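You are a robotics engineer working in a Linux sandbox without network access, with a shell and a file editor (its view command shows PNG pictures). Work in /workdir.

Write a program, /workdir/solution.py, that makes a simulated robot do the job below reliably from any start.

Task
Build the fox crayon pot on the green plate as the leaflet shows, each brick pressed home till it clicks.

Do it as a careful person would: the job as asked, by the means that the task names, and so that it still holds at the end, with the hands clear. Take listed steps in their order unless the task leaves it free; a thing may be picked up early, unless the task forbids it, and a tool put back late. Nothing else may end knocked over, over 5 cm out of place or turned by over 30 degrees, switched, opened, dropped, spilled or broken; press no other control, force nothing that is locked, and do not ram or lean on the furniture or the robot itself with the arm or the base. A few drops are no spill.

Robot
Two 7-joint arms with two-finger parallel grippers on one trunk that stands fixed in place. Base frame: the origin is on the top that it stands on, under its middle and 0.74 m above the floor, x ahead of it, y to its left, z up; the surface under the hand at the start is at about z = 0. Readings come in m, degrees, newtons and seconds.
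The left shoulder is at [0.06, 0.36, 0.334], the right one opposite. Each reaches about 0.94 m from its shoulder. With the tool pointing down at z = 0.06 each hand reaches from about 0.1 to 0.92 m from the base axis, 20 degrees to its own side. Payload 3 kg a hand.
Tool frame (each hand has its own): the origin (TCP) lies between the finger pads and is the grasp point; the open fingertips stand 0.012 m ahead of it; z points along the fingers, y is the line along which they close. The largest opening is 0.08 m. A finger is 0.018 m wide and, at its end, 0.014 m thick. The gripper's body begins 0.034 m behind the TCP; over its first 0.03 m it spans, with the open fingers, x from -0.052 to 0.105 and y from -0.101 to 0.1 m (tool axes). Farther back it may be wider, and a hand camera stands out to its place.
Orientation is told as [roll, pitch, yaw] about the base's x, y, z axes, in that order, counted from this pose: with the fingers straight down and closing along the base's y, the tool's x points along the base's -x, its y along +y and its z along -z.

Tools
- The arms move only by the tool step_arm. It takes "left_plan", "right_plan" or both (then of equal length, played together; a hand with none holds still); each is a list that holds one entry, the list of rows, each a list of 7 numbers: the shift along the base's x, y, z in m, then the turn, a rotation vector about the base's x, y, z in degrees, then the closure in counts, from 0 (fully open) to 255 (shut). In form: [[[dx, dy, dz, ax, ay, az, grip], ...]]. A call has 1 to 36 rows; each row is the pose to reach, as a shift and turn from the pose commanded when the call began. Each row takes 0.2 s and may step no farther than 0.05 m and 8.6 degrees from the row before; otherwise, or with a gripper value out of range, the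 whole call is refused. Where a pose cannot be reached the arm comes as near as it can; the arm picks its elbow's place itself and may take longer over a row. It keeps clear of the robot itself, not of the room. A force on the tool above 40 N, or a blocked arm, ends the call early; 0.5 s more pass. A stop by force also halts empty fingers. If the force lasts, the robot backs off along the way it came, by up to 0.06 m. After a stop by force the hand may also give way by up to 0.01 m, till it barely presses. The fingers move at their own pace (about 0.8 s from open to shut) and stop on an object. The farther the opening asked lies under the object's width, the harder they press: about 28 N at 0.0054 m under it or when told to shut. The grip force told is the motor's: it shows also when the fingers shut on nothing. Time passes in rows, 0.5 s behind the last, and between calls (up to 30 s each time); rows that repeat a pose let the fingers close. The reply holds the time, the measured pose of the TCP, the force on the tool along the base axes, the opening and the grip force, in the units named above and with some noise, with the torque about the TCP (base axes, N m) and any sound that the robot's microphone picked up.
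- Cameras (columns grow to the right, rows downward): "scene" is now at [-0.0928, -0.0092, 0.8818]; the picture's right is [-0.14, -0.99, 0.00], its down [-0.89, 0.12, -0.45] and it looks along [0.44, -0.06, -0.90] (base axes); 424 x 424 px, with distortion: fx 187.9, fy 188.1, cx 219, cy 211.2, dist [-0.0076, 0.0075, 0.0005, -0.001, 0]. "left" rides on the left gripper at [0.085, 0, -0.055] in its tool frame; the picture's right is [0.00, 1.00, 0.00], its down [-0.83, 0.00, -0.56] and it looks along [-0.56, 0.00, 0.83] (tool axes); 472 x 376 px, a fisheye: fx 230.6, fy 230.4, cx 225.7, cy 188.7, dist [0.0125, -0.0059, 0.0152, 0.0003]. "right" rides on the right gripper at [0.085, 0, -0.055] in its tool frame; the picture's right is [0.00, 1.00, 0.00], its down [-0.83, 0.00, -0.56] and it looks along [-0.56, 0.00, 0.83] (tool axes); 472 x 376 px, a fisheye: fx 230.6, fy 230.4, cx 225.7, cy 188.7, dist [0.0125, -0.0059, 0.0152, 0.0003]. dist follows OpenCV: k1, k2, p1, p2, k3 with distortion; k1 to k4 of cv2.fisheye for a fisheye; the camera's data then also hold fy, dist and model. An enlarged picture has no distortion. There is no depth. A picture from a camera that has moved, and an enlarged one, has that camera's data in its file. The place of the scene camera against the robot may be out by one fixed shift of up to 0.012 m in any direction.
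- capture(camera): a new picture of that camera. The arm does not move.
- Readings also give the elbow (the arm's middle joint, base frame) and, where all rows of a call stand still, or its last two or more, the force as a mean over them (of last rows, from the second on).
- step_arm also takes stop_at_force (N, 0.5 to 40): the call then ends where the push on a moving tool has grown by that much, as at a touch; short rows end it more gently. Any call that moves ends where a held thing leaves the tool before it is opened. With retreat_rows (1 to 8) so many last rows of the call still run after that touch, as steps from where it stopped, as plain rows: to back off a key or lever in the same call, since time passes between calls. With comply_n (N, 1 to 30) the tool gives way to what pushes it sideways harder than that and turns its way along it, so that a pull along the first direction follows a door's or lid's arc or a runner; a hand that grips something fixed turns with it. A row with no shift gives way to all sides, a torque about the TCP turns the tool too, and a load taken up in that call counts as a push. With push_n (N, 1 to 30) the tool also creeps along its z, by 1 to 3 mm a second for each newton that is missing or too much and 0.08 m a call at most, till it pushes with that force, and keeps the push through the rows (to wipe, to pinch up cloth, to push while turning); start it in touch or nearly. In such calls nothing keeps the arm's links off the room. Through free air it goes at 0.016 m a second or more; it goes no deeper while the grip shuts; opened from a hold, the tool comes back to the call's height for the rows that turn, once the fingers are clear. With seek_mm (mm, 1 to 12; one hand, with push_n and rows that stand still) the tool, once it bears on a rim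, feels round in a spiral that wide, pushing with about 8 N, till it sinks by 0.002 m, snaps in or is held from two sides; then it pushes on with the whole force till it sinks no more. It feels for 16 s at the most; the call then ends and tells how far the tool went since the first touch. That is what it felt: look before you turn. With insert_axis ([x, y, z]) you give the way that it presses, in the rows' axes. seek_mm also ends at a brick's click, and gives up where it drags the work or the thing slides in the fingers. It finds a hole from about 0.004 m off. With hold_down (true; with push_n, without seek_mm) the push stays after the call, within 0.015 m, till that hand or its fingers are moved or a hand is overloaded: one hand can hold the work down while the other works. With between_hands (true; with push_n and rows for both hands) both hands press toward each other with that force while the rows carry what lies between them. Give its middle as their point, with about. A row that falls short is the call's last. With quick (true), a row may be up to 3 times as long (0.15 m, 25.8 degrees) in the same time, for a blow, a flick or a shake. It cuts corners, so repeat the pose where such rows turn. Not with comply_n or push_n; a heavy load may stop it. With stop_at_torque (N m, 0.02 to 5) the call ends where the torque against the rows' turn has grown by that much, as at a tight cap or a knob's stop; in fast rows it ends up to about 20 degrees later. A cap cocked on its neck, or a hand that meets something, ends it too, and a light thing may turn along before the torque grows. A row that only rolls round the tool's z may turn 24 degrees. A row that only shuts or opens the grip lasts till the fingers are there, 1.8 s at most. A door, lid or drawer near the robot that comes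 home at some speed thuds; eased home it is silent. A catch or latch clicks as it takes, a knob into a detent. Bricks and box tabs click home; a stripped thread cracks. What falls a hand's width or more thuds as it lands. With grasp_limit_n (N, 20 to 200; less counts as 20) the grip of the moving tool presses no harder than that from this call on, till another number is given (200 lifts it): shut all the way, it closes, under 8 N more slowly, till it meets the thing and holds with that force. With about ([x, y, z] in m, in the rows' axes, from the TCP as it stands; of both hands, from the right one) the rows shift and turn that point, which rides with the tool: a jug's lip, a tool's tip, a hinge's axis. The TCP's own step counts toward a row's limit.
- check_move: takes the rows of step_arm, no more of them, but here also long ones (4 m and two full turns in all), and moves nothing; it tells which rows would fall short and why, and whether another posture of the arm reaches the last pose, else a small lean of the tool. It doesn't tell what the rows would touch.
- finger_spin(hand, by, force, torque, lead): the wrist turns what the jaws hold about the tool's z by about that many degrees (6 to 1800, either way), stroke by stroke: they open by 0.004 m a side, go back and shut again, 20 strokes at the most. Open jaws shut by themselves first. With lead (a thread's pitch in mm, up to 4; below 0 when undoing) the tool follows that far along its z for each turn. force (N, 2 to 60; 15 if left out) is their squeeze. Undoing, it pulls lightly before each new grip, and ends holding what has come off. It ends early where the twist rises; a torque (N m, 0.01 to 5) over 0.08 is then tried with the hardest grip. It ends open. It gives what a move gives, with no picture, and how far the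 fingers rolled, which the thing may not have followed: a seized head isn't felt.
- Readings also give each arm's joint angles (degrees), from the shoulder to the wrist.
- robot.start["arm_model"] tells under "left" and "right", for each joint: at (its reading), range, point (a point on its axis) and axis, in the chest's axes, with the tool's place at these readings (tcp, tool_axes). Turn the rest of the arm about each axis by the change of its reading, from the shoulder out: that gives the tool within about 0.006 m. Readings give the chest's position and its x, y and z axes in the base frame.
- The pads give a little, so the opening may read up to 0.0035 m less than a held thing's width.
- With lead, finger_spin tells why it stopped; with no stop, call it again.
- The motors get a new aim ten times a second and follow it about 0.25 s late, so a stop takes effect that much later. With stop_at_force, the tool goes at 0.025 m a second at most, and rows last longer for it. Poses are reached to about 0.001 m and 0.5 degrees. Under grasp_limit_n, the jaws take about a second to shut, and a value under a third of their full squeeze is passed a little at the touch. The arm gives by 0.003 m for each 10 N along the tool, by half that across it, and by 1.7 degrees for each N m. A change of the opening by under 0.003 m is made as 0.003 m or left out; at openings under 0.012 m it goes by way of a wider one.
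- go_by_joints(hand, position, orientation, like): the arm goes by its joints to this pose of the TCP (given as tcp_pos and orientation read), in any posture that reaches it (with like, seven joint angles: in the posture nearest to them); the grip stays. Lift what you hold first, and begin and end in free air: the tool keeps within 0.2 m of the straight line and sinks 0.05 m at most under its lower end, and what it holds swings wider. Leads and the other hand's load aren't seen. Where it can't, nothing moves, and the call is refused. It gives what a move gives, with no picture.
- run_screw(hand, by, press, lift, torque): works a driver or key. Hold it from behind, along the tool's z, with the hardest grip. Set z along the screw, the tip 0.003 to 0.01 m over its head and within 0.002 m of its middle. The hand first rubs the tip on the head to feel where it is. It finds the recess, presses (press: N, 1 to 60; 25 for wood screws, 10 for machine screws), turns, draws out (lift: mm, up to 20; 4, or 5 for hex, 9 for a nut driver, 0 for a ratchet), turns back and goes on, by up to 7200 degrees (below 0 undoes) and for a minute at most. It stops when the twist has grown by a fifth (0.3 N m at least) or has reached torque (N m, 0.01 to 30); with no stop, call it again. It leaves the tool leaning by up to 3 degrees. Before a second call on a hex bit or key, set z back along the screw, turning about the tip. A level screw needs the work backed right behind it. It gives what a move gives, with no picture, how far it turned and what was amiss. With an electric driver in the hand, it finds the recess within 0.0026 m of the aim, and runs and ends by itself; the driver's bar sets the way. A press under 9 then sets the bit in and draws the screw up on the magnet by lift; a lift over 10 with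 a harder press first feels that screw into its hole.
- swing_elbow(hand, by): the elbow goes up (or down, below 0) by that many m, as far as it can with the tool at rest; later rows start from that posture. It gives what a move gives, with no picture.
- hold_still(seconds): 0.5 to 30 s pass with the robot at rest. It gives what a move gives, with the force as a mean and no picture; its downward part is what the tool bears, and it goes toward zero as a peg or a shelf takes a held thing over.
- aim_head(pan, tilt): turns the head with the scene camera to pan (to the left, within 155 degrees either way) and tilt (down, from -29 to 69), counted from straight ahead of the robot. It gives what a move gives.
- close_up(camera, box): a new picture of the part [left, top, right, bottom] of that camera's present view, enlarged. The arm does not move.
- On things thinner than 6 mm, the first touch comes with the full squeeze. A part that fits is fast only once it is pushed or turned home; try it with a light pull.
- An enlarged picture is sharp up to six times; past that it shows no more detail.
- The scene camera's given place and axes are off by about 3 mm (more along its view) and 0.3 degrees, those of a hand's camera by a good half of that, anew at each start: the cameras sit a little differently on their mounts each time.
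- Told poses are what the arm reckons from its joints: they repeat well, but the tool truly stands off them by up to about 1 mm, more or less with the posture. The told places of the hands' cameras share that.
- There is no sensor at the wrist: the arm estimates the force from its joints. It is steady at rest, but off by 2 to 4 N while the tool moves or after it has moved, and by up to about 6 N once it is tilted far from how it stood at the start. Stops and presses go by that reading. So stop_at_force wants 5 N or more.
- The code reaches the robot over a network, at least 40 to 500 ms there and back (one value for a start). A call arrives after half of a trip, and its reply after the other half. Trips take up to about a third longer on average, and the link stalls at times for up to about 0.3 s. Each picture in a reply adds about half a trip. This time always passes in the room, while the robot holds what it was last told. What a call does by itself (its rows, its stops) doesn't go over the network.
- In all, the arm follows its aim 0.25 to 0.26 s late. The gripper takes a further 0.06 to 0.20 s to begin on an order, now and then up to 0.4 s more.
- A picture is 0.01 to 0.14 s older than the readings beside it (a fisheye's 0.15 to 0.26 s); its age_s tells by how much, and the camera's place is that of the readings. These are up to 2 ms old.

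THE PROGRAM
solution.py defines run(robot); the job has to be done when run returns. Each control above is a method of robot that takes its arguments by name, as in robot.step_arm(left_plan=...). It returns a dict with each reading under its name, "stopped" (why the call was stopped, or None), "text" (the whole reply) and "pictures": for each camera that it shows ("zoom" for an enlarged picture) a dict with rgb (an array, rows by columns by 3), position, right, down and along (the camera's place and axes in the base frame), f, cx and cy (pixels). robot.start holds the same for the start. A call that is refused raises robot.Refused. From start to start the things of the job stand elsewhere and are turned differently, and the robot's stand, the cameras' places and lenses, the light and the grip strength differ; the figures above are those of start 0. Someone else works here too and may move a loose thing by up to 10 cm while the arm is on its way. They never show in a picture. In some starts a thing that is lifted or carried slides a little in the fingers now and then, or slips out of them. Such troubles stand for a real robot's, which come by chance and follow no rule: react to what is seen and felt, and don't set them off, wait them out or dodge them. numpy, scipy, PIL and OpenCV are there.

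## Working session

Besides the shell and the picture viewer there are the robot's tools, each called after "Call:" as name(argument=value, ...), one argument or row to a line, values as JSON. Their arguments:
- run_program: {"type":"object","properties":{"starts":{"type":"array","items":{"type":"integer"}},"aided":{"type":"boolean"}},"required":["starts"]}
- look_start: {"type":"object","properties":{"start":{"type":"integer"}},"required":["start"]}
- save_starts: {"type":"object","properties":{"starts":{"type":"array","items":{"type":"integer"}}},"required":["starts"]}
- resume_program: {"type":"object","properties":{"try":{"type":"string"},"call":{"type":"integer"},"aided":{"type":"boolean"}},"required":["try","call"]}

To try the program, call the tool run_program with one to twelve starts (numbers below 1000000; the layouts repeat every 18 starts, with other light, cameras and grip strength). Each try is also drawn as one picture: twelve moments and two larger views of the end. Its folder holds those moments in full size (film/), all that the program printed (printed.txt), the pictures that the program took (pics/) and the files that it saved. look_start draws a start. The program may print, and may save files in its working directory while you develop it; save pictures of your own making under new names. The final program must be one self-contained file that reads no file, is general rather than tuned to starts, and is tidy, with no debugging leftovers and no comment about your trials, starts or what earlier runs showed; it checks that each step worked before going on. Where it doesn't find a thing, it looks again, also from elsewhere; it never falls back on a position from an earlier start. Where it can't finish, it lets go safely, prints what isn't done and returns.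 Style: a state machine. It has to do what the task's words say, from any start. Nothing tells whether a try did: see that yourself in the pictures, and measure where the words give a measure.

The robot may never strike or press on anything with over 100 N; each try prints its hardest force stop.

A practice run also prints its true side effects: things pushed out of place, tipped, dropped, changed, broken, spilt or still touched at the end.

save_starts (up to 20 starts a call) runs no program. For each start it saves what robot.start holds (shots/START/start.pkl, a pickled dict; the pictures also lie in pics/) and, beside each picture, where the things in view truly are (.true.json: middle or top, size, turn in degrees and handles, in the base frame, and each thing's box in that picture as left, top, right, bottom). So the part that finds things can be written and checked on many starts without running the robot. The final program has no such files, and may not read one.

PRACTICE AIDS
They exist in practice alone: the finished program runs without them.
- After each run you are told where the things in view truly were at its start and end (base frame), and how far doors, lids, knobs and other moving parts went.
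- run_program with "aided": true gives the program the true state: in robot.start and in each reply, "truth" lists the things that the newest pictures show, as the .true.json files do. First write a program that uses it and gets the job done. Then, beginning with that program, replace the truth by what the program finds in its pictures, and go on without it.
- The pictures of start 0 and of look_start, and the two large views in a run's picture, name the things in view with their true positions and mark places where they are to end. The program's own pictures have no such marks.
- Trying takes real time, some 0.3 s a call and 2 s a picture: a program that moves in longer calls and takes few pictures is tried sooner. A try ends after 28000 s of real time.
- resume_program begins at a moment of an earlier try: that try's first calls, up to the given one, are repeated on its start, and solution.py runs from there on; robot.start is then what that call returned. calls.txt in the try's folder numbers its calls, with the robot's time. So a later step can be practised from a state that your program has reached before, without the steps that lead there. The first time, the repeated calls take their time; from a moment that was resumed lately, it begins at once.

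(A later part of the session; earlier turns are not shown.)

Call:
run_program(
  starts=[63,68,70,71,72,82],
)

```text
start 63: the program ran to its end; ended at 3268 s after 1662 calls; force stops 1, the hardest at 40 N; side effects: none; picture: runs/047_start63/film.png
truly, at the start (base frame, m): green base plate middle [0.283, -0.058, 0.005], turned 90.0 degrees; white two-by-four brick middle [0.316, -0.221, 0.018], turned 87.0 degrees; white two-by-two brick middle [0.321, -0.423, 0.018], turned 81.0 degrees; white two-by-two brick middle [0.26, -0.185, 0.018], turned -11.0 degrees; orange two-by-two brick middle [0.337, -0.307, 0.018], turned -100.0 degrees; orange two-by-four brick middle [0.465, -0.194, 0.018], turned 93.0 degrees; orange two-by-four brick middle [0.323, 0.161, 0.018], turned -90.0 degrees; orange two-by-four brick middle [0.439, -0.366, 0.018], turned -57.0 degrees; orange two-by-four brick middle [0.212, 0.237, 0.017], turned 45.0 degrees; orange two-by-four brick middle [0.206, 0.155, 0.016], turned -34.0 degrees; orange two-by-four brick middle [0.215, -0.324, 0.018], turned 162.0 degrees; black round brick middle [0.457, 0.173, 0.018], turned -98.0 degrees; orange two-by-two brick middle [0.391, 0.121, 0.018], turned -87.0 degrees; orange two-by-four brick middle [0.293, 0.253, 0.018], turned -128.0 degrees; orange two-by-four brick middle [0.384, 0.19, 0.018], turned 93.0 degrees; orange two-by-two brick middle [0.245, -0.39, 0.018], turned -87.0 degrees
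truly, at the end (base frame, m): green base plate middle [0.295, -0.059, 0.005], turned 90.0 degrees; white two-by-four brick middle [0.263, -0.059, 0.018], turned 0.0 degrees; white two-by-two brick middle [0.279, -0.091, 0.018], turned -90.0 degrees; white two-by-two brick middle [0.279, -0.027, 0.018], turned 0.0 degrees; orange two-by-two brick middle [0.279, -0.059, 0.057], turned 0.0 degrees; orange two-by-four brick middle [0.343, -0.075, 0.037], turned 90.0 degrees; orange two-by-four brick middle [0.343, -0.043, 0.057], turned 90.0 degrees; orange two-by-four brick middle [0.343, -0.043, 0.018], turned -90.0 degrees; orange two-by-four brick middle [0.327, -0.091, 0.057], turned 0.0 degrees; orange two-by-four brick middle [0.295, -0.091, 0.037], turned 0.0 degrees; orange two-by-four brick middle [0.327, -0.027, 0.037], turned -180.0 degrees; black round brick middle [0.247, -0.059, 0.037], turned -90.0 degrees; orange two-by-two brick middle [0.311, -0.027, 0.018], turned 0.0 degrees; orange two-by-four brick middle [0.279, -0.043, 0.037], turned -90.0 degrees; orange two-by-four brick middle [0.327, -0.091, 0.018], turned -180.0 degrees; orange two-by-two brick middle [0.311, -0.027, 0.057], turned 90.0 degrees
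The fox crayon pot is built.

start 68: the program ran to its end; ended at 991 s after 439 calls; force stops 0; side effects: none; picture: runs/047_start68/film.png
truly, at the start (base frame, m): green base plate middle [0.29, 0.045, 0.005], turned -81.0 degrees; white two-by-four brick middle [0.331, -0.119, 0.018], turned 88.0 degrees; white two-by-two brick middle [0.254, -0.304, 0.018], turned -139.0 degrees; orange two-by-two brick middle [0.39, -0.232, 0.018], turned 153.0 degrees; orange two-by-four brick middle [0.421, -0.326, 0.018], turned -53.0 degrees; orange two-by-four brick middle [0.465, 0.361, 0.018], turned -48.0 degrees; orange two-by-four brick middle [0.44, -0.179, 0.018], turned -175.0 degrees; orange two-by-four brick middle [0.381, 0.466, 0.018], turned -92.0 degrees; orange two-by-four brick middle [0.32, 0.215, 0.018], turned -134.0 degrees; orange two-by-four brick middle [0.328, -0.215, 0.018], turned -91.0 degrees; black round brick middle [0.386, 0.368, 0.018], turned 144.0 degrees; orange two-by-two brick middle [0.264, 0.445, 0.018], turned -2.0 degrees; orange two-by-four brick middle [0.315, 0.43, 0.018], turned -88.0 degrees; orange two-by-four brick middle [0.382, 0.289, 0.018], turned -91.0 degrees; orange two-by-two brick middle [0.444, -0.1, 0.018], turned 82.0 degrees; blue round brick middle [0.165, -0.066, 0.012], turned 151.0 degrees
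truly, at the end (base frame, m): green base plate middle [0.29, 0.045, 0.005], turned -81.0 degrees; white two-by-four brick middle [0.282, -0.03, 0.021], turned 126.0 degrees; white two-by-two brick middle [0.254, -0.304, 0.018], turned -139.0 degrees; white two-by-two brick middle [0.14, -0.21, 0.012], turned -157.0 degrees; orange two-by-two brick middle [0.39, -0.232, 0.018], turned 153.0 degrees; orange two-by-four brick middle [0.421, -0.326, 0.018], turned -53.0 degrees; orange two-by-four brick middle [0.465, 0.361, 0.018], turned -48.0 degrees; orange two-by-four brick middle [0.44, -0.179, 0.018], turned -175.0 degrees; orange two-by-four brick middle [0.381, 0.466, 0.018], turned -92.0 degrees; orange two-by-four brick middle [0.32, 0.215, 0.018], turned -134.0 degrees; orange two-by-four brick middle [0.328, -0.215, 0.018], turned -91.0 degrees; black round brick middle [0.386, 0.368, 0.018], turned 144.0 degrees; orange two-by-two brick middle [0.264, 0.445, 0.018], turned -2.0 degrees; orange two-by-four brick middle [0.315, 0.43, 0.018], turned -88.0 degrees; orange two-by-four brick middle [0.382, 0.289, 0.018], turned -91.0 degrees; orange two-by-two brick middle [0.444, -0.1, 0.018], turned 82.0 degrees
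Stopped: finding the brick did not work in 3 tries. Not done: step 2: white long brick at studs (4, 2), and the 19 bricks after it.

start 70: the program ran to its end; ended at 5203 s after 1665 calls; force stops 2, the hardest at 40 N; side effects: none; picture: runs/047_start70/film.png
truly, at the start (base frame, m): green base plate middle [0.391, 0.152, 0.005], turned -7.0 degrees; white two-by-four brick middle [0.319, -0.013, 0.018], turned 89.0 degrees; white two-by-two brick middle [0.206, -0.18, 0.016], turned 65.0 degrees; white two-by-two brick middle [0.113, -0.07, 0.012], turned -47.0 degrees; orange two-by-two brick middle [0.382, -0.195, 0.018], turned -77.0 degrees; orange two-by-four brick middle [0.372, -0.114, 0.018], turned -154.0 degrees; orange two-by-four brick middle [0.463, 0.334, 0.018], turned 174.0 degrees; orange two-by-four brick middle [0.453, -0.05, 0.018], turned 57.0 degrees; orange two-by-four brick middle [0.211, 0.565, 0.017], turned -62.0 degrees; orange two-by-four brick middle [0.474, 0.447, 0.018], turned -159.0 degrees; orange two-by-four brick middle [0.27, -0.121, 0.018], turned 10.0 degrees; black round brick middle [0.366, 0.566, 0.018], turned -87.0 degrees; orange two-by-two brick middle [0.265, 0.452, 0.018], turned 104.0 degrees; orange two-by-four brick middle [0.318, 0.35, 0.018], turned 65.0 degrees; orange two-by-four brick middle [0.387, 0.336, 0.018], turned -88.0 degrees; orange two-by-two brick middle [0.273, -0.203, 0.018], turned -175.0 degrees
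truly, at the end (base frame, m): green base plate middle [0.397, 0.151, 0.005], turned -7.0 degrees; white two-by-four brick middle [0.365, 0.155, 0.018], turned 173.0 degrees; white two-by-two brick middle [0.385, 0.185, 0.018], turned 83.0 degrees; white two-by-two brick middle [0.377, 0.121, 0.018], turned 83.0 degrees; orange two-by-two brick middle [0.344, -0.029, 0.018], turned 160.0 degrees; orange two-by-four brick middle [0.443, 0.129, 0.037], turned -97.0 degrees; orange two-by-four brick middle [0.425, 0.115, 0.018], turned 173.0 degrees; orange two-by-four brick middle [0.447, 0.161, 0.018], turned 83.0 degrees; orange two-by-four brick middle [0.433, 0.179, 0.037], turned 173.0 degrees; orange two-by-four brick middle [0.416, 0.233, 0.018], turned 84.0 degrees; orange two-by-four brick middle [0.393, 0.119, 0.037], turned 173.0 degrees; black round brick middle [0.349, 0.157, 0.037], turned -97.0 degrees; orange two-by-two brick middle [0.264, 0.452, 0.018], turned 105.0 degrees; orange two-by-four brick middle [0.383, 0.169, 0.037], turned 83.0 degrees; orange two-by-four brick middle [0.425, 0.115, 0.057], turned -7.0 degrees; orange two-by-two brick middle [0.417, 0.181, 0.018], turned -97.0 degrees
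Stopped: finding the brick did not work in 3 tries. Not done: step 8: orange long brick at studs (3, 7), and the 7 bricks after it.

start 71: the program ran to its end; ended at 970 s after 567 calls; force stops 0; side effects: none; picture: runs/047_start71/film.png
truly, at the start (base frame, m): green base plate middle [0.273, 0.177, 0.005], turned -164.0 degrees; white two-by-four brick middle [0.319, -0.013, 0.018], turned 89.0 degrees; white two-by-two brick middle [0.226, -0.13, 0.018], turned -34.0 degrees; white two-by-two brick middle [0.225, -0.063, 0.018], turned -78.0 degrees; orange two-by-two brick middle [0.466, -0.02, 0.018], turned -90.0 degrees; orange two-by-four brick middle [0.384, 0.0, 0.018], turned 149.0 degrees; orange two-by-four brick middle [0.318, 0.374, 0.018], turned -91.0 degrees; orange two-by-four brick middle [0.462, -0.106, 0.018], turned 117.0 degrees; orange two-by-four brick middle [0.206, 0.492, 0.016], turned -177.0 degrees; orange two-by-four brick middle [0.237, 0.402, 0.018], turned -68.0 degrees; orange two-by-four brick middle [0.341, -0.109, 0.018], turned 125.0 degrees; black round brick middle [0.343, 0.493, 0.018], turned -175.0 degrees; orange two-by-two brick middle [0.471, 0.423, 0.018], turned -1.0 degrees; orange two-by-four brick middle [0.44, 0.549, 0.018], turned -60.0 degrees; orange two-by-four brick middle [0.38, 0.403, 0.018], turned 93.0 degrees; orange two-by-two brick middle [0.338, -0.194, 0.018], turned -163.0 degrees
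truly, at the end (base frame, m): green base plate middle [0.277, 0.18, 0.005], turned -164.0 degrees; white two-by-four brick middle [0.246, 0.171, 0.018], turned -164.0 degrees; white two-by-two brick middle [0.253, 0.206, 0.018], turned 16.0 degrees; white two-by-two brick middle [0.27, 0.145, 0.018], turned -164.0 degrees; orange two-by-two brick middle [0.375, 0.194, 0.016], turned -51.0 degrees; orange two-by-four brick middle [0.278, 0.083, 0.016], turned 65.0 degrees; orange two-by-four brick middle [0.318, 0.374, 0.018], turned -91.0 degrees; orange two-by-four brick middle [0.23, -0.062, 0.018], turned 60.0 degrees; orange two-by-four brick middle [0.206, 0.492, 0.016], turned -177.0 degrees; orange two-by-four brick middle [0.237, 0.402, 0.018], turned -68.0 degrees; orange two-by-four brick middle [0.317, 0.158, 0.018], turned -164.0 degrees; black round brick middle [0.343, 0.493, 0.018], turned -175.0 degrees; orange two-by-two brick middle [0.471, 0.423, 0.018], turned -1.0 degrees; orange two-by-four brick middle [0.44, 0.549, 0.018], turned -60.0 degrees; orange two-by-four brick middle [0.38, 0.403, 0.018], turned 93.0 degrees; orange two-by-two brick middle [0.284, 0.215, 0.018], turned -74.0 degrees
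Stopped: gripping the brick did not work in 14 tries. Not done: step 4: orange long brick at studs (3, 7), and the 14 bricks after it.

start 72: the program ran to its end; ended at 2707 s after 1452 calls; force stops 0; side effects: none; picture: runs/047_start72/film.png
truly, at the start (base frame, m): green base plate middle [0.398, -0.04, 0.005], turned -22.0 degrees; white two-by-four brick middle [0.319, -0.213, 0.018], turned 89.0 degrees; white two-by-two brick middle [0.454, -0.401, 0.018], turned -50.0 degrees; white two-by-two brick middle [0.176, -0.168, 0.012], turned -101.0 degrees; orange two-by-two brick middle [0.371, -0.302, 0.018], turned -151.0 degrees; orange two-by-four brick middle [0.461, -0.258, 0.018], turned 88.0 degrees; orange two-by-four brick middle [0.305, 0.172, 0.018], turned 92.0 degrees; orange two-by-four brick middle [0.242, -0.423, 0.018], turned 109.0 degrees; orange two-by-four brick middle [0.24, 0.287, 0.018], turned 13.0 degrees; orange two-by-four brick middle [0.222, 0.209, 0.018], turned -43.0 degrees; orange two-by-four brick middle [0.263, -0.329, 0.018], turned -27.0 degrees; black round brick middle [0.378, 0.343, 0.018], turned -86.0 degrees; orange two-by-two brick middle [0.45, 0.173, 0.018], turned -34.0 degrees; orange two-by-four brick middle [0.381, 0.117, 0.018], turned -8.0 degrees; orange two-by-four brick middle [0.38, 0.203, 0.018], turned 93.0 degrees; orange two-by-two brick middle [0.346, -0.428, 0.018], turned 178.0 degrees
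truly, at the end (base frame, m): green base plate middle [0.411, -0.038, 0.005], turned -21.0 degrees; white two-by-four brick middle [0.382, -0.027, 0.018], turned 159.0 degrees; white two-by-two brick middle [0.408, -0.003, 0.018], turned -21.0 degrees; white two-by-two brick middle [0.385, -0.062, 0.018], turned -111.0 degrees; orange two-by-two brick middle [0.438, -0.014, 0.018], turned -21.0 degrees; orange two-by-four brick middle [0.43, -0.08, 0.057], turned -21.0 degrees; orange two-by-four brick middle [0.43, -0.08, 0.018], turned 159.0 degrees; orange two-by-four brick middle [0.451, -0.07, 0.037], turned -111.0 degrees; orange two-by-four brick middle [0.453, -0.02, 0.037], turned 159.0 degrees; orange two-by-four brick middle [0.4, -0.068, 0.037], turned -21.0 degrees; orange two-by-four brick middle [0.402, -0.017, 0.037], turned 69.0 degrees; black round brick middle [0.367, -0.021, 0.037], turned -21.0 degrees; orange two-by-two brick middle [0.397, -0.032, 0.057], turned -111.0 degrees; orange two-by-four brick middle [0.462, -0.041, 0.057], turned -111.0 degrees; orange two-by-four brick middle [0.462, -0.041, 0.018], turned 69.0 degrees; orange two-by-two brick middle [0.438, -0.014, 0.057], turned -21.0 degrees
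The fox crayon pot is built.

start 82: the program ran to its end; ended at 1979 s after 1540 calls; force stops 0; side effects: none; picture: runs/047_start82/film.png
truly, at the start (base frame, m): green base plate middle [0.354, -0.029, 0.005], turned -12.0 degrees; white two-by-four brick middle [0.417, -0.172, 0.018], turned 8.0 degrees; white two-by-two brick middle [0.406, -0.228, 0.018], turned -128.0 degrees; white two-by-two brick middle [0.089, -0.246, 0.012], turned 127.0 degrees; orange two-by-two brick middle [0.344, -0.286, 0.018], turned 105.0 degrees; orange two-by-four brick middle [0.273, -0.184, 0.018], turned -160.0 degrees; orange two-by-four brick middle [0.362, 0.129, 0.018], turned -19.0 degrees; orange two-by-four brick middle [0.261, -0.415, 0.018], turned -101.0 degrees; orange two-by-four brick middle [0.178, 0.198, 0.018], turned 46.0 degrees; orange two-by-four brick middle [0.414, 0.228, 0.018], turned 53.0 degrees; orange two-by-four brick middle [0.267, -0.308, 0.018], turned -90.0 degrees; black round brick middle [0.254, 0.187, 0.018], turned 4.0 degrees; orange two-by-two brick middle [0.268, 0.251, 0.018], turned -91.0 degrees; orange two-by-four brick middle [0.294, 0.323, 0.018], turned -84.0 degrees; orange two-by-four brick middle [0.33, 0.202, 0.018], turned 93.0 degrees; orange two-by-two brick middle [0.196, -0.33, 0.018], turned -116.0 degrees
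truly, at the end (base frame, m): green base plate middle [0.358, -0.023, 0.005], turned -9.0 degrees; white two-by-four brick middle [0.327, -0.018, 0.018], turned 171.0 degrees; white two-by-two brick middle [0.347, 0.011, 0.018], turned -99.0 degrees; white two-by-two brick middle [0.338, -0.052, 0.018], turned 81.0 degrees; orange two-by-two brick middle [0.379, 0.007, 0.018], turned -99.0 degrees; orange two-by-four brick middle [0.385, -0.059, 0.018], turned -9.0 degrees; orange two-by-four brick middle [0.385, -0.059, 0.057], turned -9.0 degrees; orange two-by-four brick middle [0.395, 0.004, 0.037], turned -9.0 degrees; orange two-by-four brick middle [0.403, -0.046, 0.037], turned -99.0 degrees; orange two-by-four brick middle [0.353, -0.054, 0.037], turned 171.0 degrees; orange two-by-four brick middle [0.345, -0.005, 0.037], turned -99.0 degrees; black round brick middle [0.311, -0.016, 0.037], turned -9.0 degrees; orange two-by-two brick middle [0.379, 0.007, 0.057], turned -9.0 degrees; orange two-by-four brick middle [0.408, -0.014, 0.057], turned 81.0 degrees; orange two-by-four brick middle [0.408, -0.014, 0.018], turned -99.0 degrees; orange two-by-two brick middle [0.342, -0.02, 0.057], turned -99.0 degrees
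Stopped: there is no free place to put a brick down. Not done: step 10: blue round brick at studs (6, 3), and the 3 bricks after it.
```

```bash
cd /workdir/dev; ls; wc -l p*.py; cat mk.sh; ls ../runs | tail -20
```

```text
an.sh
b1.py
b10.py
b11.py
b12.py
b13.py
b14.py
b15.py
b16.py
b2.py
b3.py
b4.py
b5.py
b6.py
b7.py
b8.py
b9.py
bak
e1.py
e2.py
e3.py
e4.py
e5.py
e6.py
ed.py
exp_alias.py
exp_drop.py
exp_hold.py
exp_leaf.py
exp_plate.py
exp_pop.py
exp_reach.py
exp_secure.py
exp_stick.py
exp_touch.py
layouts.pkl
leaflet.png
lib0.py
mk.sh
mont.py
p1_geometry.py
p2_fit.py
p3_find.py
p4_arm.py
p5_plan.py
p6_job.py
sab.sh
states.sh
t.py
x1.py
x2.py
x3.py
x4.py
xlib.py
   282 p1_geometry.py
   217 p2_fit.py
   348 p3_find.py
   218 p4_arm.py
   390 p5_plan.py
   703 p6_job.py
  2158 total
#!/bin/bash
# mk.sh [exp.py] : all parts + xlib (+ experiment);  mk.sh final : tidy program
cd /workdir/dev
if [ "$1" = final ]; then cat p[1-9]_*.py | grep -v '#DBG$' > ../solution.py; else cat p[1-9]_*.py xlib.py $1 > ../solution.py; fi
python3 -m py_compile ../solution.py && wc -l ../solution.py
044_start56
044_start57
044_start58
044_start59
044_start60
044_start61
044_start64
044_start65
044_start66
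045_start58
045_start62
045_start67
045_start69
046_start69
047_start63
047_start68
047_start70
047_start71
047_start72
047_start82
```

```bash
cd /workdir/dev; cat p6_job.py
```

```text
# ---------------------------------------------------------------- the job

CARRYING_PACE = 0.024


class Trouble(Exception):
    """The job cannot go on; the text says why."""


class Job:
    """The state machine: each state is a method that returns the next one, or None at the end."""

    def __init__(self, robot):
        readings = dict(robot.start, clicks=0)
        self.arms = [Arm(robot, side, readings) for side in ("left", "right")]
        self.scene = Scene()
        self.tries = Counter()
        self.fresh = []
        self.plan = self.held = self.seat = None
        self.barred = []
        self.lost = None
        self.missing_clicks = 0

    # ---- moving and looking

    def attempt(self, what, most):
        """Counts a try at something for the present brick and tells how many went before."""
        self.tries[self.scene.count, what] += 1
        if self.tries[self.scene.count, what] > most:
            raise Trouble(f"{what} did not work in {most} tries")
        return self.tries[self.scene.count, what] - 1

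    def rise(self, height, pace=0.04):
        """Takes the hand straight up. An arm wound up too far for that levels the hand, or changes its posture."""
        arm, scene = self.arm, self.scene
        if arm.move(*scene.climb(arm, arm.aim, height), pace=pace) or arm.readings["stopped"]:
            return not arm.readings["stopped"]
        level = scene.aloft(arm, tool_pose(arm.aim[:3, 3], tool_yaw(arm.aim)), max(height, 0.24))
        log("   WOUND UP", arm.reading("joint angles"))  #DBG
        return arm.reaches(level) and arm.move(level, pace=pace) or arm.move_by_joints(level)

    def unwind(self, height, pace):
        """Takes the hand up and the twist out of the arm, if need be with the hand levelled and turned outward."""
        arm = self.arm
        if not self.rise(height, pace):
            return False
        place = arm.aim[:3, 3]
        return arm.straighten(self.scene.aloft(arm, tool_pose(place, arm.bearing(place)[1]), max(height, 0.24)))

    def go(self, target, height=None, pace=0.04):
        """Takes the hand across at this height, or else well over the work, to the target; False if it cannot."""
        arm, scene = self.arm, self.scene
        height = height or max(scene.top + 0.03, 0.1)
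        route = scene.route(arm, target, height)
        if route is None and self.unwind(max(height, 0.2), pace):
            route = scene.route(arm, target, height)
        return route is not None and arm.move(*route, pace=pace)

    def go_high(self, target):
        """Takes the hand to a pose well up in the air, or as near to it as there is room, and rests the arm there."""
        arm, height = self.arm, target[2, 3]
        return self.go(self.scene.aloft(arm, target, height), min(height, 0.24)) and arm.straighten()

    def park(self):
        """Takes the hand out of the other's way, but no farther out than the mats reach."""
        arm, middle = self.arm, self.scene.middle_y
        y = 0.4 * arm.sign if middle is None else np.clip(middle + 0.53 * arm.sign, -0.55, 0.55)
        rest = tool_pose((0.38, y, 0.4), 0)
        if not (self.rise(0.26) and arm.move_by_joints(rest) or self.go_high(rest) or arm.move_by_joints(rest)):
            raise Trouble(f"the {arm.side} arm cannot get out of the way")

    def use(self, arm):
        if arm is not self.arm:
            self.park()
            self.arm = arm

    def look_down_on(self, place, height, radius, toward=None):
        """A picture from about straight above a place; one close to an arm's base is taken by that arm."""
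        for arm in self.arms:
            if arm.bearing(place)[0] < 0.3 and self.held is None:
                self.use(arm)
        reach, heading = self.arm.bearing(place)
        ahead = np.interp(reach, (0.2, 0.36, 0.6, 0.8), (0.07, 0.03, 0.03, -0.06))
        lean = np.interp(reach, (0.2, 0.36), (35, 0))
        for yaw, ahead, lean in ((heading, ahead, lean), (heading, ahead + 0.04 * np.sign(0.5 - reach), lean),
                                 (0, 0.12, 35)):
            if self.go_high(tool_pose(apply(pose((*place[:2], height), yaw), (ahead, 0, 0)), yaw, lean)):
                break
        return self.arm.look_at(place if toward is None else toward, radius)

    def find_work(self, view):
        """Finds the plate, with what stands on it, anywhere in the picture."""
        scene = self.scene
        wanted = -90 if scene.work is None else yaw_of(scene.work)
        roughs = [pose(rough[:3, 3], wanted + wrap(yaw_of(rough) - wanted, 90) + quarter)
                  for rough in find_plate(view) for quarter in ((0, 90, 180, 270) if scene.count else (0,))]
        fits = [locate_work(view, scene.shape, rough, 0.024, (-5, -2.5, 0, 2.5, 5), enough=0) for rough in roughs]
        if not fits:
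            return False
        frame, score = locate_work(view, scene.shape, max(fits, key=lambda pair: pair[1])[0], 0.004)
        log("find_work", ps(frame), [round(f[1], 2) for f in fits]); save("work", view, [(scene.shape, frame)])  #DBG
        if score > 0.5:
            scene.put_work(frame)
        return score > 0.5

    def note_bricks(self, view, centre, reach):
        """Brings the loose bricks round a place up to date from a picture; returns those that it shows."""
        scene = self.scene
        shadow = cv2.convexHull(view.project(apply(scene.work, scene.shape.body_edges[:, :3])).astype(np.float32))

        def open_to_view(points):
            pixels = view.project(points)
            clear = np.array([cv2.pointPolygonTest(shadow, tuple(pixel), False) < 0 for pixel in pixels], bool)
            clear &= ~behind_solids(points, view.eye, view.screens)
            return clear & view.inside(pixels, 8) & scene.on_table(points)

        def near(brick):
            return np.abs(brick.middle[:2] - centre[:2]).max() < reach

        found = [brick for brick in find_bricks(view, open_to_view) if near(brick)]
        if scene.over_plate(centre, reach):
            view.screens += scene.shape.solids_at(scene.work)
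        for known in [brick for brick in scene.bricks if near(brick)]:
            same = next((brick for brick in found if overlap(brick, known)), None)
            same = same or fit_brick(view, known.kind, known.frame)
            if same.kind == known.kind and same.score > 0.55:
                same.shares += known.shares
                found.append(same)
            if same in found or open_to_view(apply(known.frame, known.shape.studs)).all():
                scene.bricks.remove(known)
        found = best_apart(found)
        scene.bricks = best_apart(scene.bricks + found)
        return [brick for brick in found if brick in scene.bricks]

    def close_view(self, place):
        """A close picture of a place with what is known there marked off, and the solids of that."""
        view = self.arm.look_at(place, 0.07)
        things = self.scene.things(place, 0.07)
        for thing in things:
            discount(view, *thing)
        solids = [planes for shape, frame in things for planes in shape.solids_at(frame)]
        view.screens += solids
        return view, solids

    def suspects(self, view, colour, kind, anyhow):
        """(brick, eye that saw it) wherever such a brick seems to lie on any of its faces, or else anyhow."""
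        scene = self.scene
        centre = view.on_plane(view.size / 2, BRICK_H)
        if scene.over_plate(centre, 0.05):
            frame, score = locate_work(view, scene.shape, scene.work, 0.012, (-4, 0, 4), enough=0.6)
            scene.work = frame if score > 0.55 else scene.work
        for thing in scene.things(centre, 0.2):
            discount(view, *thing)
        dump("odd", view, scene, colour, kind)  #DBG
        patches, crowds = (list(spots[scene.on_table(spots) & ~behind_solids(spots, view.eye, self.arm.solids())
                                      & (np.linalg.norm(spots - view.eye, axis=1) < 0.42)])
                           for spots in odd_spots(view, colour, scene.all_bricks()))
        spots = patches[:1] + crowds[:1] + patches[1:3] + crowds[1:2]
        spots = [spot for index, spot in enumerate(spots)
                 if all(np.linalg.norm(spot - other) > 0.012 for other in spots[:index])]
        save("odd", view, [], np.reshape(spots, (-1, 3)))  #DBG
        found = []
        for tilted, spot in product((False, True)[:1 + anyhow], spots):
            view, solids = self.close_view(spot)
            highest = scene.top + 0.001 if scene.over_plate(spot, 0.04) else 0
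            grounds = [MAT_H / 2, *np.arange(PLATE_H + STUD_H, highest, BRICK_H)]
            turns = Rotation.random(6000 // len(grounds)).as_matrix() if tilted else resting_turns(kind)
            bricks = fit_fallen(view, colour, kind, spot, grounds, turns, solids)
            found += [(brick, view.eye) for brick in bricks]
            save("fallen", view, [(b.shape, b.frame) for b in bricks[:1]]); dump("fallen", view, scene, colour, kind, spot)  #DBG
            if any(brick.score > 0.75 for brick in bricks):
                break
        return sorted(found, key=lambda pair: -pair[0].score)[:6]

    def confirmed(self, suspects):
        """The suspects that a picture from the hand's present place, elsewhere, bears out."""
        for brick, eye in suspects:
            if np.linalg.norm(eye - (self.arm.pose @ self.arm.camera)[:3, 3]) > 0.04:
                view, solids = self.close_view(brick.middle)
                if confirm(brick, eye, view) and rests(brick.shape, brick.frame, solids):
                    yield brick
                save("confirm", view, [(brick.shape, brick.frame)]); dump("confirm", view, self.scene, brick.colour, brick.kind, brick.middle)  #DBG

    def way_to_free_spot(self, tries):
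        """Poses that take the held brick to a free spot, if possible one that it can be built from, or None."""
        arm, scene, brick, grip = self.arm, self.scene, self.plan.brick, np.linalg.inv(self.held)
        height = max(scene.top + 0.012, 0.042) + (0.04 if tilt_of(brick.frame) > 16 else grip[2, 3])
        spots = list(islice(scene.free_spots(arm, brick, grip, self.plan.hold.width), 60))
        handy = (spot for spot in spots
                 if scene.suits(brick) and scene.can_build_from(self.arms, brick, spot @ self.held))
        for spot in islice(chain(handy, spots), tries):
            route = scene.route(arm, moved(spot, APPROACH * UP), height, spot)
            if route:
                return route + [spot]
        return None

    def holding(self):
        return -0.004 - self.plan.hold.play < self.arm.opening - self.plan.hold.width < 0.002

    def measure(self, guess, held, radius=0.052):
        """Finds the brick near a guess, and the work, in one picture: its pose or None, and whether the work showed."""
        scene, shape = self.scene, SHAPES[self.scene.slot.kind]
        target = apply(scene.work, scene.slot.frame[:3, 3])
        middle = apply(guess, BRICK_H / 2 * UP)
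        view = self.arm.look_at((middle + target) / 2, radius + 0.35 * np.linalg.norm(middle - target))
        hand = view.screens
        view.screens = hand + scene.shape.solids_at(scene.work)
        frame, score = locate(view, shape, guess, 0.003, enough=0.8)
        if score < 0.7 and held:
            across = self.arm.pose[:3, 1]
            slid = [locate(view, shape, moved(guess, -drop * UP, turn * across), 0.008, slack=LOOSE, enough=0)
                    for drop, turn in product((0, 0.004), (0, -8, 8, -18, 18))]
            frame, _ = max(slid + [(frame, score)], key=lambda pair: pair[1])
            frame, score = locate(view, shape, frame, 0.002, slack=LOOSE)
        view.screens = hand + shape.solids_at(frame) + [
            moved_planes(frame, box_planes(stud - [0.004, 0.004, 0], stud + 0.004)) for stud in shape.studs]
        work, work_score = locate_work(view, scene.shape, scene.work, 0.005)
        log("   measure %.2f %.2f" % (score, work_score), "rel", ps(np.linalg.inv(work @ self.seat) @ frame), "held", ps(np.linalg.inv(self.arm.pose @ pose(turn=TOOL_DOWN)) @ frame), "work", ps(work))  #DBG
        save("m%02d" % scene.count, view, [(scene.shape, work), (shape, frame)])  #DBG
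        if work_score > 0.55:
            scene.work = work
        if score > 0.6 and held:
            self.held = np.linalg.inv(self.arm.pose) @ frame
        return frame if score > 0.6 else None, work_score > 0.55

    def offset(self, frame):
        """How far a brick is off its seat: sideways, upward (both m) and in angle (degrees)."""
        error = np.linalg.inv(self.scene.work @ self.seat) @ frame
        return np.hypot(*error[:2, 3]), error[2, 3], np.linalg.norm(turn_between(pose(), error))

    def on_studs(self, frame):
        sideways, upward, angle = self.offset(frame)
        return sideways < 0.0015 and upward < STUD_H - 0.0004 and angle < 3.5

    def lies_at_seat(self, brick, most_sideways, most_angle):
        """Whether a brick lies on or just over the studs where it belongs; if so, that way round becomes its seat."""
        if not self.scene.suits(brick):
            return False
        for seat in self.scene.slot.seats:
            self.seat = seat
            sideways, upward, angle = self.offset(brick.frame)
            if sideways < most_sideways and upward < STUD_H + 0.003 and angle < most_angle:
                return True
        return False

    def seating(self, *seats):
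        return self.scene.seating(self.arm, np.linalg.inv(self.held), self.plan.hold.width, 0.0003, seats=seats)

    def over_seat(self, lift, aside=False):
        """The tool's pose that holds the brick so far over its seat."""
        shift = lift * UP + (side_step(self.scene.slot, self.scene.built) if aside else 0)
        return self.scene.work @ pose(shift) @ self.seat @ np.linalg.inv(self.held)

    def hover(self):
        return self.over_seat(max(self.scene.top + 0.01, 0.042) - self.seat[2, 3], aside=True)

    def clicked(self):
        """Whether a click was heard for the present brick, and one more for each brick that has popped loose."""
        return self.arm.readings["clicks"] > 0

    def push_home(self, home, strokes=(0.0065, 0.0095)):
        """Presses down past the tool's pose at which the brick is home, harder if need be, and eases off again."""
        for depth in strokes:
            depths = (0.2 * depth, 0.5 * depth, 0.8 * depth, depth, depth, depth, 0.0042, 0.002, 0.002)
            way_in = self.arm.path(self.arm.aim, [home], 0.004)[:-1]
            self.arm.step(way_in + [moved(home, -each * UP) for each in depths])
            if self.clicked():
                return

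    def let_go(self, gap):
        """Opens the fingers a little and draws them straight up."""
        self.arm.set_fingers(min(self.plan.hold.width + 2 * gap, FULL_OPENING))
        self.held = None
        self.arm.move(moved(self.arm.aim, 0.03 * UP), pace=0.01)

    # ---- states: getting to know the table
< truncated lines 280-404 >
...move(brick)
        self.lost = brick
        log("inspect", [(b.colour, b.kind, ps(b.frame), round(b.score, 2)) for b in self.fresh if overlap(b, brick)]); save("i%02d" % self.scene.count, view, [(b.shape, b.frame) for b in self.scene.bricks])  #DBG
        return self.choose if any(overlap(brick, other) for other in self.fresh) else self.seek

    def seek(self):
        """Looks for a brick that has gone from its place or from the fingers, round about there, till it is found."""
        scene, lost = self.scene, self.lost
        again = self.attempt("finding a lost brick", 10)
        place = lost.middle * [1, 1, 0] + BRICK_H * UP
        suspects = []
        for shift in 0.09 * np.array([(0, 0, 0), (0, 1, 0), (-1, 0, 0), (0, -1, 0), (1, 0, 0), (0, 0, 0)]):
            if not scene.lacks(lost.colour, lost.kind):
                break
            shift = rotation(45 * again * UP) @ shift
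            view = self.look_down_on(place + shift, 0.22, 0.15, toward=place + shift / 2)
            save("lost", view, [])  #DBG
            self.note_bricks(view, place + shift / 2, 0.115)
            if scene.lacks(lost.colour, lost.kind):
                scene.bricks += sorted(self.confirmed(suspects), key=lambda brick: -brick.score)[:1]
                if not scene.lacks(lost.colour, lost.kind): log("FOUND", lost.colour, lost.kind, ps(scene.bricks[-1].frame), "tilt %.0f" % tilt_of(scene.bricks[-1].frame))  #DBG
            if scene.lacks(lost.colour, lost.kind):
                suspects = self.suspects(view, lost.colour, lost.kind, anyhow=True)
        for brick in scene.bricks:
            if brick.kind != "slope" and self.lies_at_seat(brick, 0.0015, 4):
                scene.bricks.remove(brick)
                self.plan.brick = brick
                self.look_down_on(brick.middle, scene.top + 0.05, 0.1)
                return self.verify
        return self.choose

    def grasp(self):
        self.attempt("gripping the brick", 14)
        arm, plan, brick = self.arm, self.plan, self.plan.brick
        self.fresh = []
        log("grasp", arm.side, "builds" if plan.builds else "MOVES", brick.colour, brick.kind, "hold", ps(plan.hold.tool @ pose(turn=TOOL_DOWN)), "w %.1f open %.1f" % (plan.hold.width * 1e3, plan.opening * 1e3), "stretch %.3f wind %.0f" % (arm.stretch(plan.tool), arm.winding(plan.tool)))  #DBG
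        arm.aim_fingers(plan.opening)
        if not self.go(moved(plan.tool, APPROACH * UP)):
            self.barred.append(plan)
            return self.choose
        if (arm.pose @ arm.camera)[2, 3] > brick.middle[2] + 0.06:
            view = arm.look_at(brick.middle, 0.05)
            view.screens += [planes for shape, frame in self.scene.things(brick.middle, 0.07)
                             if frame is not brick.frame for planes in shape.solids_at(frame)]
            frame, score = locate_loose(view, brick.shape, brick.frame, 0.004, (-4, 0, 4))
            log("   close", ps(frame), "%.2f" % score, np.round((frame - brick.frame)[:3, 3] * 1000, 1)); save("g%02d" % self.scene.count, view, [(brick.shape, frame)])  #DBG
            if score < 0.6:
                self.barred.append(plan)
                return self.choose
            brick.frame = frame
            brick.shares.append(colour_shares(view, brick.shape, frame))
            if plan.builds and not self.scene.suits(brick):
                return self.choose
        if tilt_of(brick.frame) < 2.5:
            brick.frame = pose(brick.frame[:3, 3], yaw_of(brick.frame))
        above = moved(plan.tool, (APPROACH - 0.006) * UP)
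        if arm.reaches(plan.tool) and arm.move(above, plan.tool, pace=0.01, stop_at_force=12):
            arm.set_fingers(0)
            if self.holding():
                self.held = np.linalg.inv(plan.hold.tool)
                self.scene.bricks.remove(brick)
                if tilt_of(brick.frame) == 0 and brick.frame[2, 3] < MAT_H + 0.003 and brick.frame[0, 3] > 0.15:
                    self.scene.flat_spots.append(np.array([*brick.frame[:2, 3], MAT_H]))
                if self.lies_at_seat(brick, 0.003, 10):
                    return self.back_off
                return self.carry if plan.builds else self.set_down
            arm.set_fingers(plan.opening)
        self.barred.append(plan)
        arm.move(raised(arm.aim, plan.tool[2, 3] + APPROACH), pace=0.02)
        return self.choose

    def set_down(self):
        """Puts the held brick down upright in the open, to be taken again from there."""
        arm, scene, brick = self.arm, self.scene, self.plan.brick
        way = self.way_to_free_spot(8) or self.unwind(0.2, CARRYING_PACE) and self.way_to_free_spot(120)
        if not self.holding():
            return self.slipped
        if not way:
            raise Trouble("there is no free place to put a brick down")
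        *route, spot = way
        log("set_down", ps(spot @ self.held))  #DBG
        if arm.move(*route, pace=CARRYING_PACE):
            arm.move(spot, pace=0.01, stop_at_force=10)
        if not self.holding():
            return self.slipped
        if arm.pose[2, 3] > spot[2, 3] + 0.012:
            self.attempt("putting the brick down", 6)
            scene.flat_spots = []
            return self.set_down
        brick.frame = arm.pose @ self.held
        self.let_go(0.006)
        if tilt_of(brick.frame) > 16:
            self.lost = brick
            return self.seek
        scene.bricks.append(brick)
        return self.choose

    def slipped(self):
        """The brick has left the fingers: the hand rises, and it is sought from there."""
        self.lost = self.plan.brick
        self.lost.frame = self.arm.pose @ self.held
        log("LOST", ps(self.lost.frame))  #DBG
        self.held = None
        self.arm.move(moved(self.arm.aim, 0.03 * UP))
        self.arm.set_fingers(FULL_OPENING)
        return self.seek

    # ---- states: building

    def carry(self):
        """Takes the brick to just over the work, and sees there how it sits in the fingers and where the work is."""
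        arm, scene = self.arm, self.scene
        again = self.attempt("carrying the brick to the plate", 24)
        way = self.seating()
        if way is None or again % 5 == 4:
            return self.set_down
        self.seat = way[1]
        hover = self.hover()
        arrived = self.go(hover, hover[2, 3], CARRYING_PACE)
        if not self.holding():
            return self.slipped
        if not arrived:
            self.barred.append(self.plan)
            return self.set_down
        frame, work_shows = self.measure(arm.pose @ self.held, held=True, radius=0.052 if scene.count else 0.1)
        if not work_shows:
            return self.look_for_work
        if frame is None:
            return self.set_down
        return self.enter if self.seating(self.seat) else self.carry

    def look_for_work(self):
        """The plate is not where it was: it is sought from higher up."""
        self.attempt("finding the plate", 6)
        place = self.scene.work[:3, 3]
        for shift in ((0, 0, 0), (0, 0.06, 0), (-0.05, -0.06, 0)):
            roughs = find_plate(self.look_down_on(place + shift, 0.28, 0.22))
            if roughs and self.find_work(self.look_down_on(np.mean(roughs, 0)[:3, 3], 0.26, 0.13)):
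                return self.carry if self.held is not None else self.next_brick
        raise Trouble("the plate was not found again")

    def enter(self):
        """Lowers the brick to just over its studs, aims anew and sets it on them."""
        arm = self.arm
        self.attempt("setting the brick on its studs", 16)
        low = self.over_seat(STUD_H + 0.0035, aside=True)
        if not arm.move(raised(low, arm.aim[2, 3] - 0.003), low, pace=0.005, stop_at_force=12) or not self.holding():
            return self.back_off
        frame, work_shows = self.measure(arm.pose @ self.held, held=True)
        if frame is None or not work_shows or self.offset(frame)[0] > 0.004 or self.offset(frame)[2] > 4:
            return self.back_off
        arm.step([self.over_seat(lift) for lift in (0.0075, 0.0075, 0.0052, 0.0029, 0.0005, 0.0005, 0.0005)])
        if self.clicked():
            return self.press
        if not self.holding():
            return self.back_off
        frame, work_shows = self.measure(arm.pose @ self.held, held=True)
        return self.press if frame is not None and work_shows and self.on_studs(frame) else self.back_off

    def back_off(self):
        """Lifts the brick off the work. Should the work come along, the brick sits on its studs after all."""
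        arm, scene = self.arm, self.scene
        log("   BACK OFF")  #DBG
        if not self.holding():
            return self.slipped
        low, work = arm.pose, scene.work
        arm.move(moved(low, 0.008 * UP), pace=0.003)
        scene.work = moved(work, 0.004 * UP)
        frame, work_shows = self.measure(arm.pose @ self.held, held=True)
        hangs = frame is not None and work_shows and self.offset(frame)[1] < STUD_H + 0.001
        astray = hangs and self.offset(frame)[0] > PITCH / 2
        scene.work = work
        if hangs:
            arm.move(low, pace=0.003)
            if astray:
                self.let_go(RELEASE_GAP)
                raise Trouble("a brick has caught on the wrong studs")
            self.measure(arm.pose @ self.held, held=True)
            return self.press
        arm.move(raised(arm.aim, self.hover()[2, 3]), pace=0.01)
        if not self.holding():
            return self.slipped
        return self.carry if self.plan.builds else self.set_down

    def press(self):
        """Presses the brick home while it is held, if the fingers have room for that, and lets it go."""
        way = self.seating(self.seat)
        if way is not None and way[2] and not self.clicked():
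            self.push_home(self.over_seat(0))
        self.let_go(RELEASE_GAP)
        return self.verify

    def verify(self):
        """The brick must lie flush on its seat. One that rides on the studs, or sticks askew, is taken anew."""
        scene = self.scene
        clicked = self.clicked()
        frame, work_shows = self.measure(scene.work @ self.seat @ pose((0 if clicked else ENTERED) * UP), held=False)
        if frame is None or not work_shows:
            log("   UNSEEN")  #DBG
            if not clicked:
                self.lost = self.plan.brick
                self.lost.frame = scene.work @ self.seat
                return self.seek
        else:
            sideways, upward, angle = self.offset(frame)
            tamped = self.tries[scene.count, "pressing the brick home"]
            flush = max(upward / 0.0008, angle / 2) < (2 if clicked and tamped else 1)
            sticks = not flush and tamped % 3 == 2
            if sideways > 0.002 or upward > STUD_H - 0.0005 and not clicked or sticks:
                self.tries[scene.count, "pressing the brick home"] += sticks
                self.plan.brick.frame = frame
                scene.bricks.append(self.plan.brick)
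                return self.choose
            if not (flush and (clicked or tamped)):
                return self.tamp
        log("DONE", scene.slot.name, "clicked" if clicked else "SILENT", self.arm.readings["clock"])  #DBG
        scene.count += 1
        self.barred = []
        return self.secure

    def tamp(self):
        """Presses the brick home with the shut fingertips on its studs."""
        arm, scene = self.arm, self.scene
        self.attempt("pressing the brick home", 11)
        seat = scene.work @ self.seat
        spot = apply(seat, self.plan.brick.shape.studs.mean(0) * [0.5, 1, 1] + (STUD_H + FINGERTIP) * UP)
        home = tool_pose(spot, tool_yaw(arm.aim))
        arm.aim_fingers(0)
        arm.move(raised(home, arm.aim[2, 3] + 0.004))
        arm.move(moved(home, (ENTERED + 0.003) * UP), pace=0.01)
        self.push_home(home)
        arm.move(moved(home, 0.012 * UP), pace=0.01)
        arm.aim_fingers(0.05)
        arm.move(moved(home, 0.02 * UP))
        return self.verify

    def secure(self):
        """A brick that has popped loose looks no different: while a click is missing, the nearest ones are pressed."""
        arm, scene = self.arm, self.scene
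        if scene.count == len(MODEL):
            arm.readings["clicks"] -= self.missing_clicks
            self.missing_clicks = 0
        nearest = sorted(scene.built[:-1], key=lambda slot: np.linalg.norm((slot.frame - self.seat)[:2, 3]))
        for depth, slot in product((0.005, 0.007, 0.009), nearest + [scene.built[-1]]):
            if self.clicked():
                break
            for home in scene.tamping_poses(arm, slot):
                arm.aim_fingers(0)
                if self.go(moved(home, 0.012 * UP)):
                    self.push_home(home, strokes=(depth,))
                    arm.move(moved(home, 0.012 * UP), pace=0.01)
                    frame, score = locate_work(arm.look_at(home[:3, 3], 0.08), scene.shape, scene.work, 0.005)
                    scene.work = frame if score > 0.55 else scene.work
                    log("   SECURE", slot.name, arm.readings["clicks"], ps(frame), "%.2f" % score)  #DBG
                    break
        self.missing_clicks = max(0, self.missing_clicks + 1 - arm.readings["clicks"])
        arm.readings["clicks"] = 0
        return self.next_brick

    # ---- states: ending

    def finish(self):
        scene = self.scene
        view = self.look_down_on(scene.work[:3, 3] + 0.04 * UP, 0.22, 0.11)
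        frame, score = locate_work(view, scene.shape, scene.work, 0.006)
        log("finish", ps(frame), score); save("finish", view, [(scene.shape, frame)])  #DBG
        self.park()
        if score < 0.55:
            print("All bricks are on, but the pot does not look right.")
        elif self.missing_clicks > 0:
            print(f"All bricks are on, but {self.missing_clicks} of them may not have clicked home.")
        else:
            print("The fox crayon pot is built.")

    def give_up(self):
        """Puts what is held down in the open, or failing that where the hand is, and takes the hands clear."""
        arm = self.arm
        if self.held is not None:
            with suppress(Trouble):
                self.set_down()
        if self.held is not None and self.holding():
            gap = self.plan.brick.shape.lowest(arm.aim @ self.held)
            arm.move(moved(arm.aim, -gap * UP), pace=0.01, stop_at_force=8)
            self.let_go(0.006)
        self.park()


def run(robot):
    job = Job(robot)
    state, errors = job.start, 0
    while state:
        log(">", state.__name__, "%.0fs" % (time.time() - T0))  #DBG
        try:
            state, errors = state(), 0
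        except Exception as error:
            import traceback; log("ERROR", traceback.format_exc())  #DBG
            errors += 1
            if isinstance(error, Trouble) or errors > 2:
                print(f"Stopped: {error}. Not done: {job.scene.left_to_do()}.")
                state, errors = None if state == job.give_up else job.give_up, 0
```

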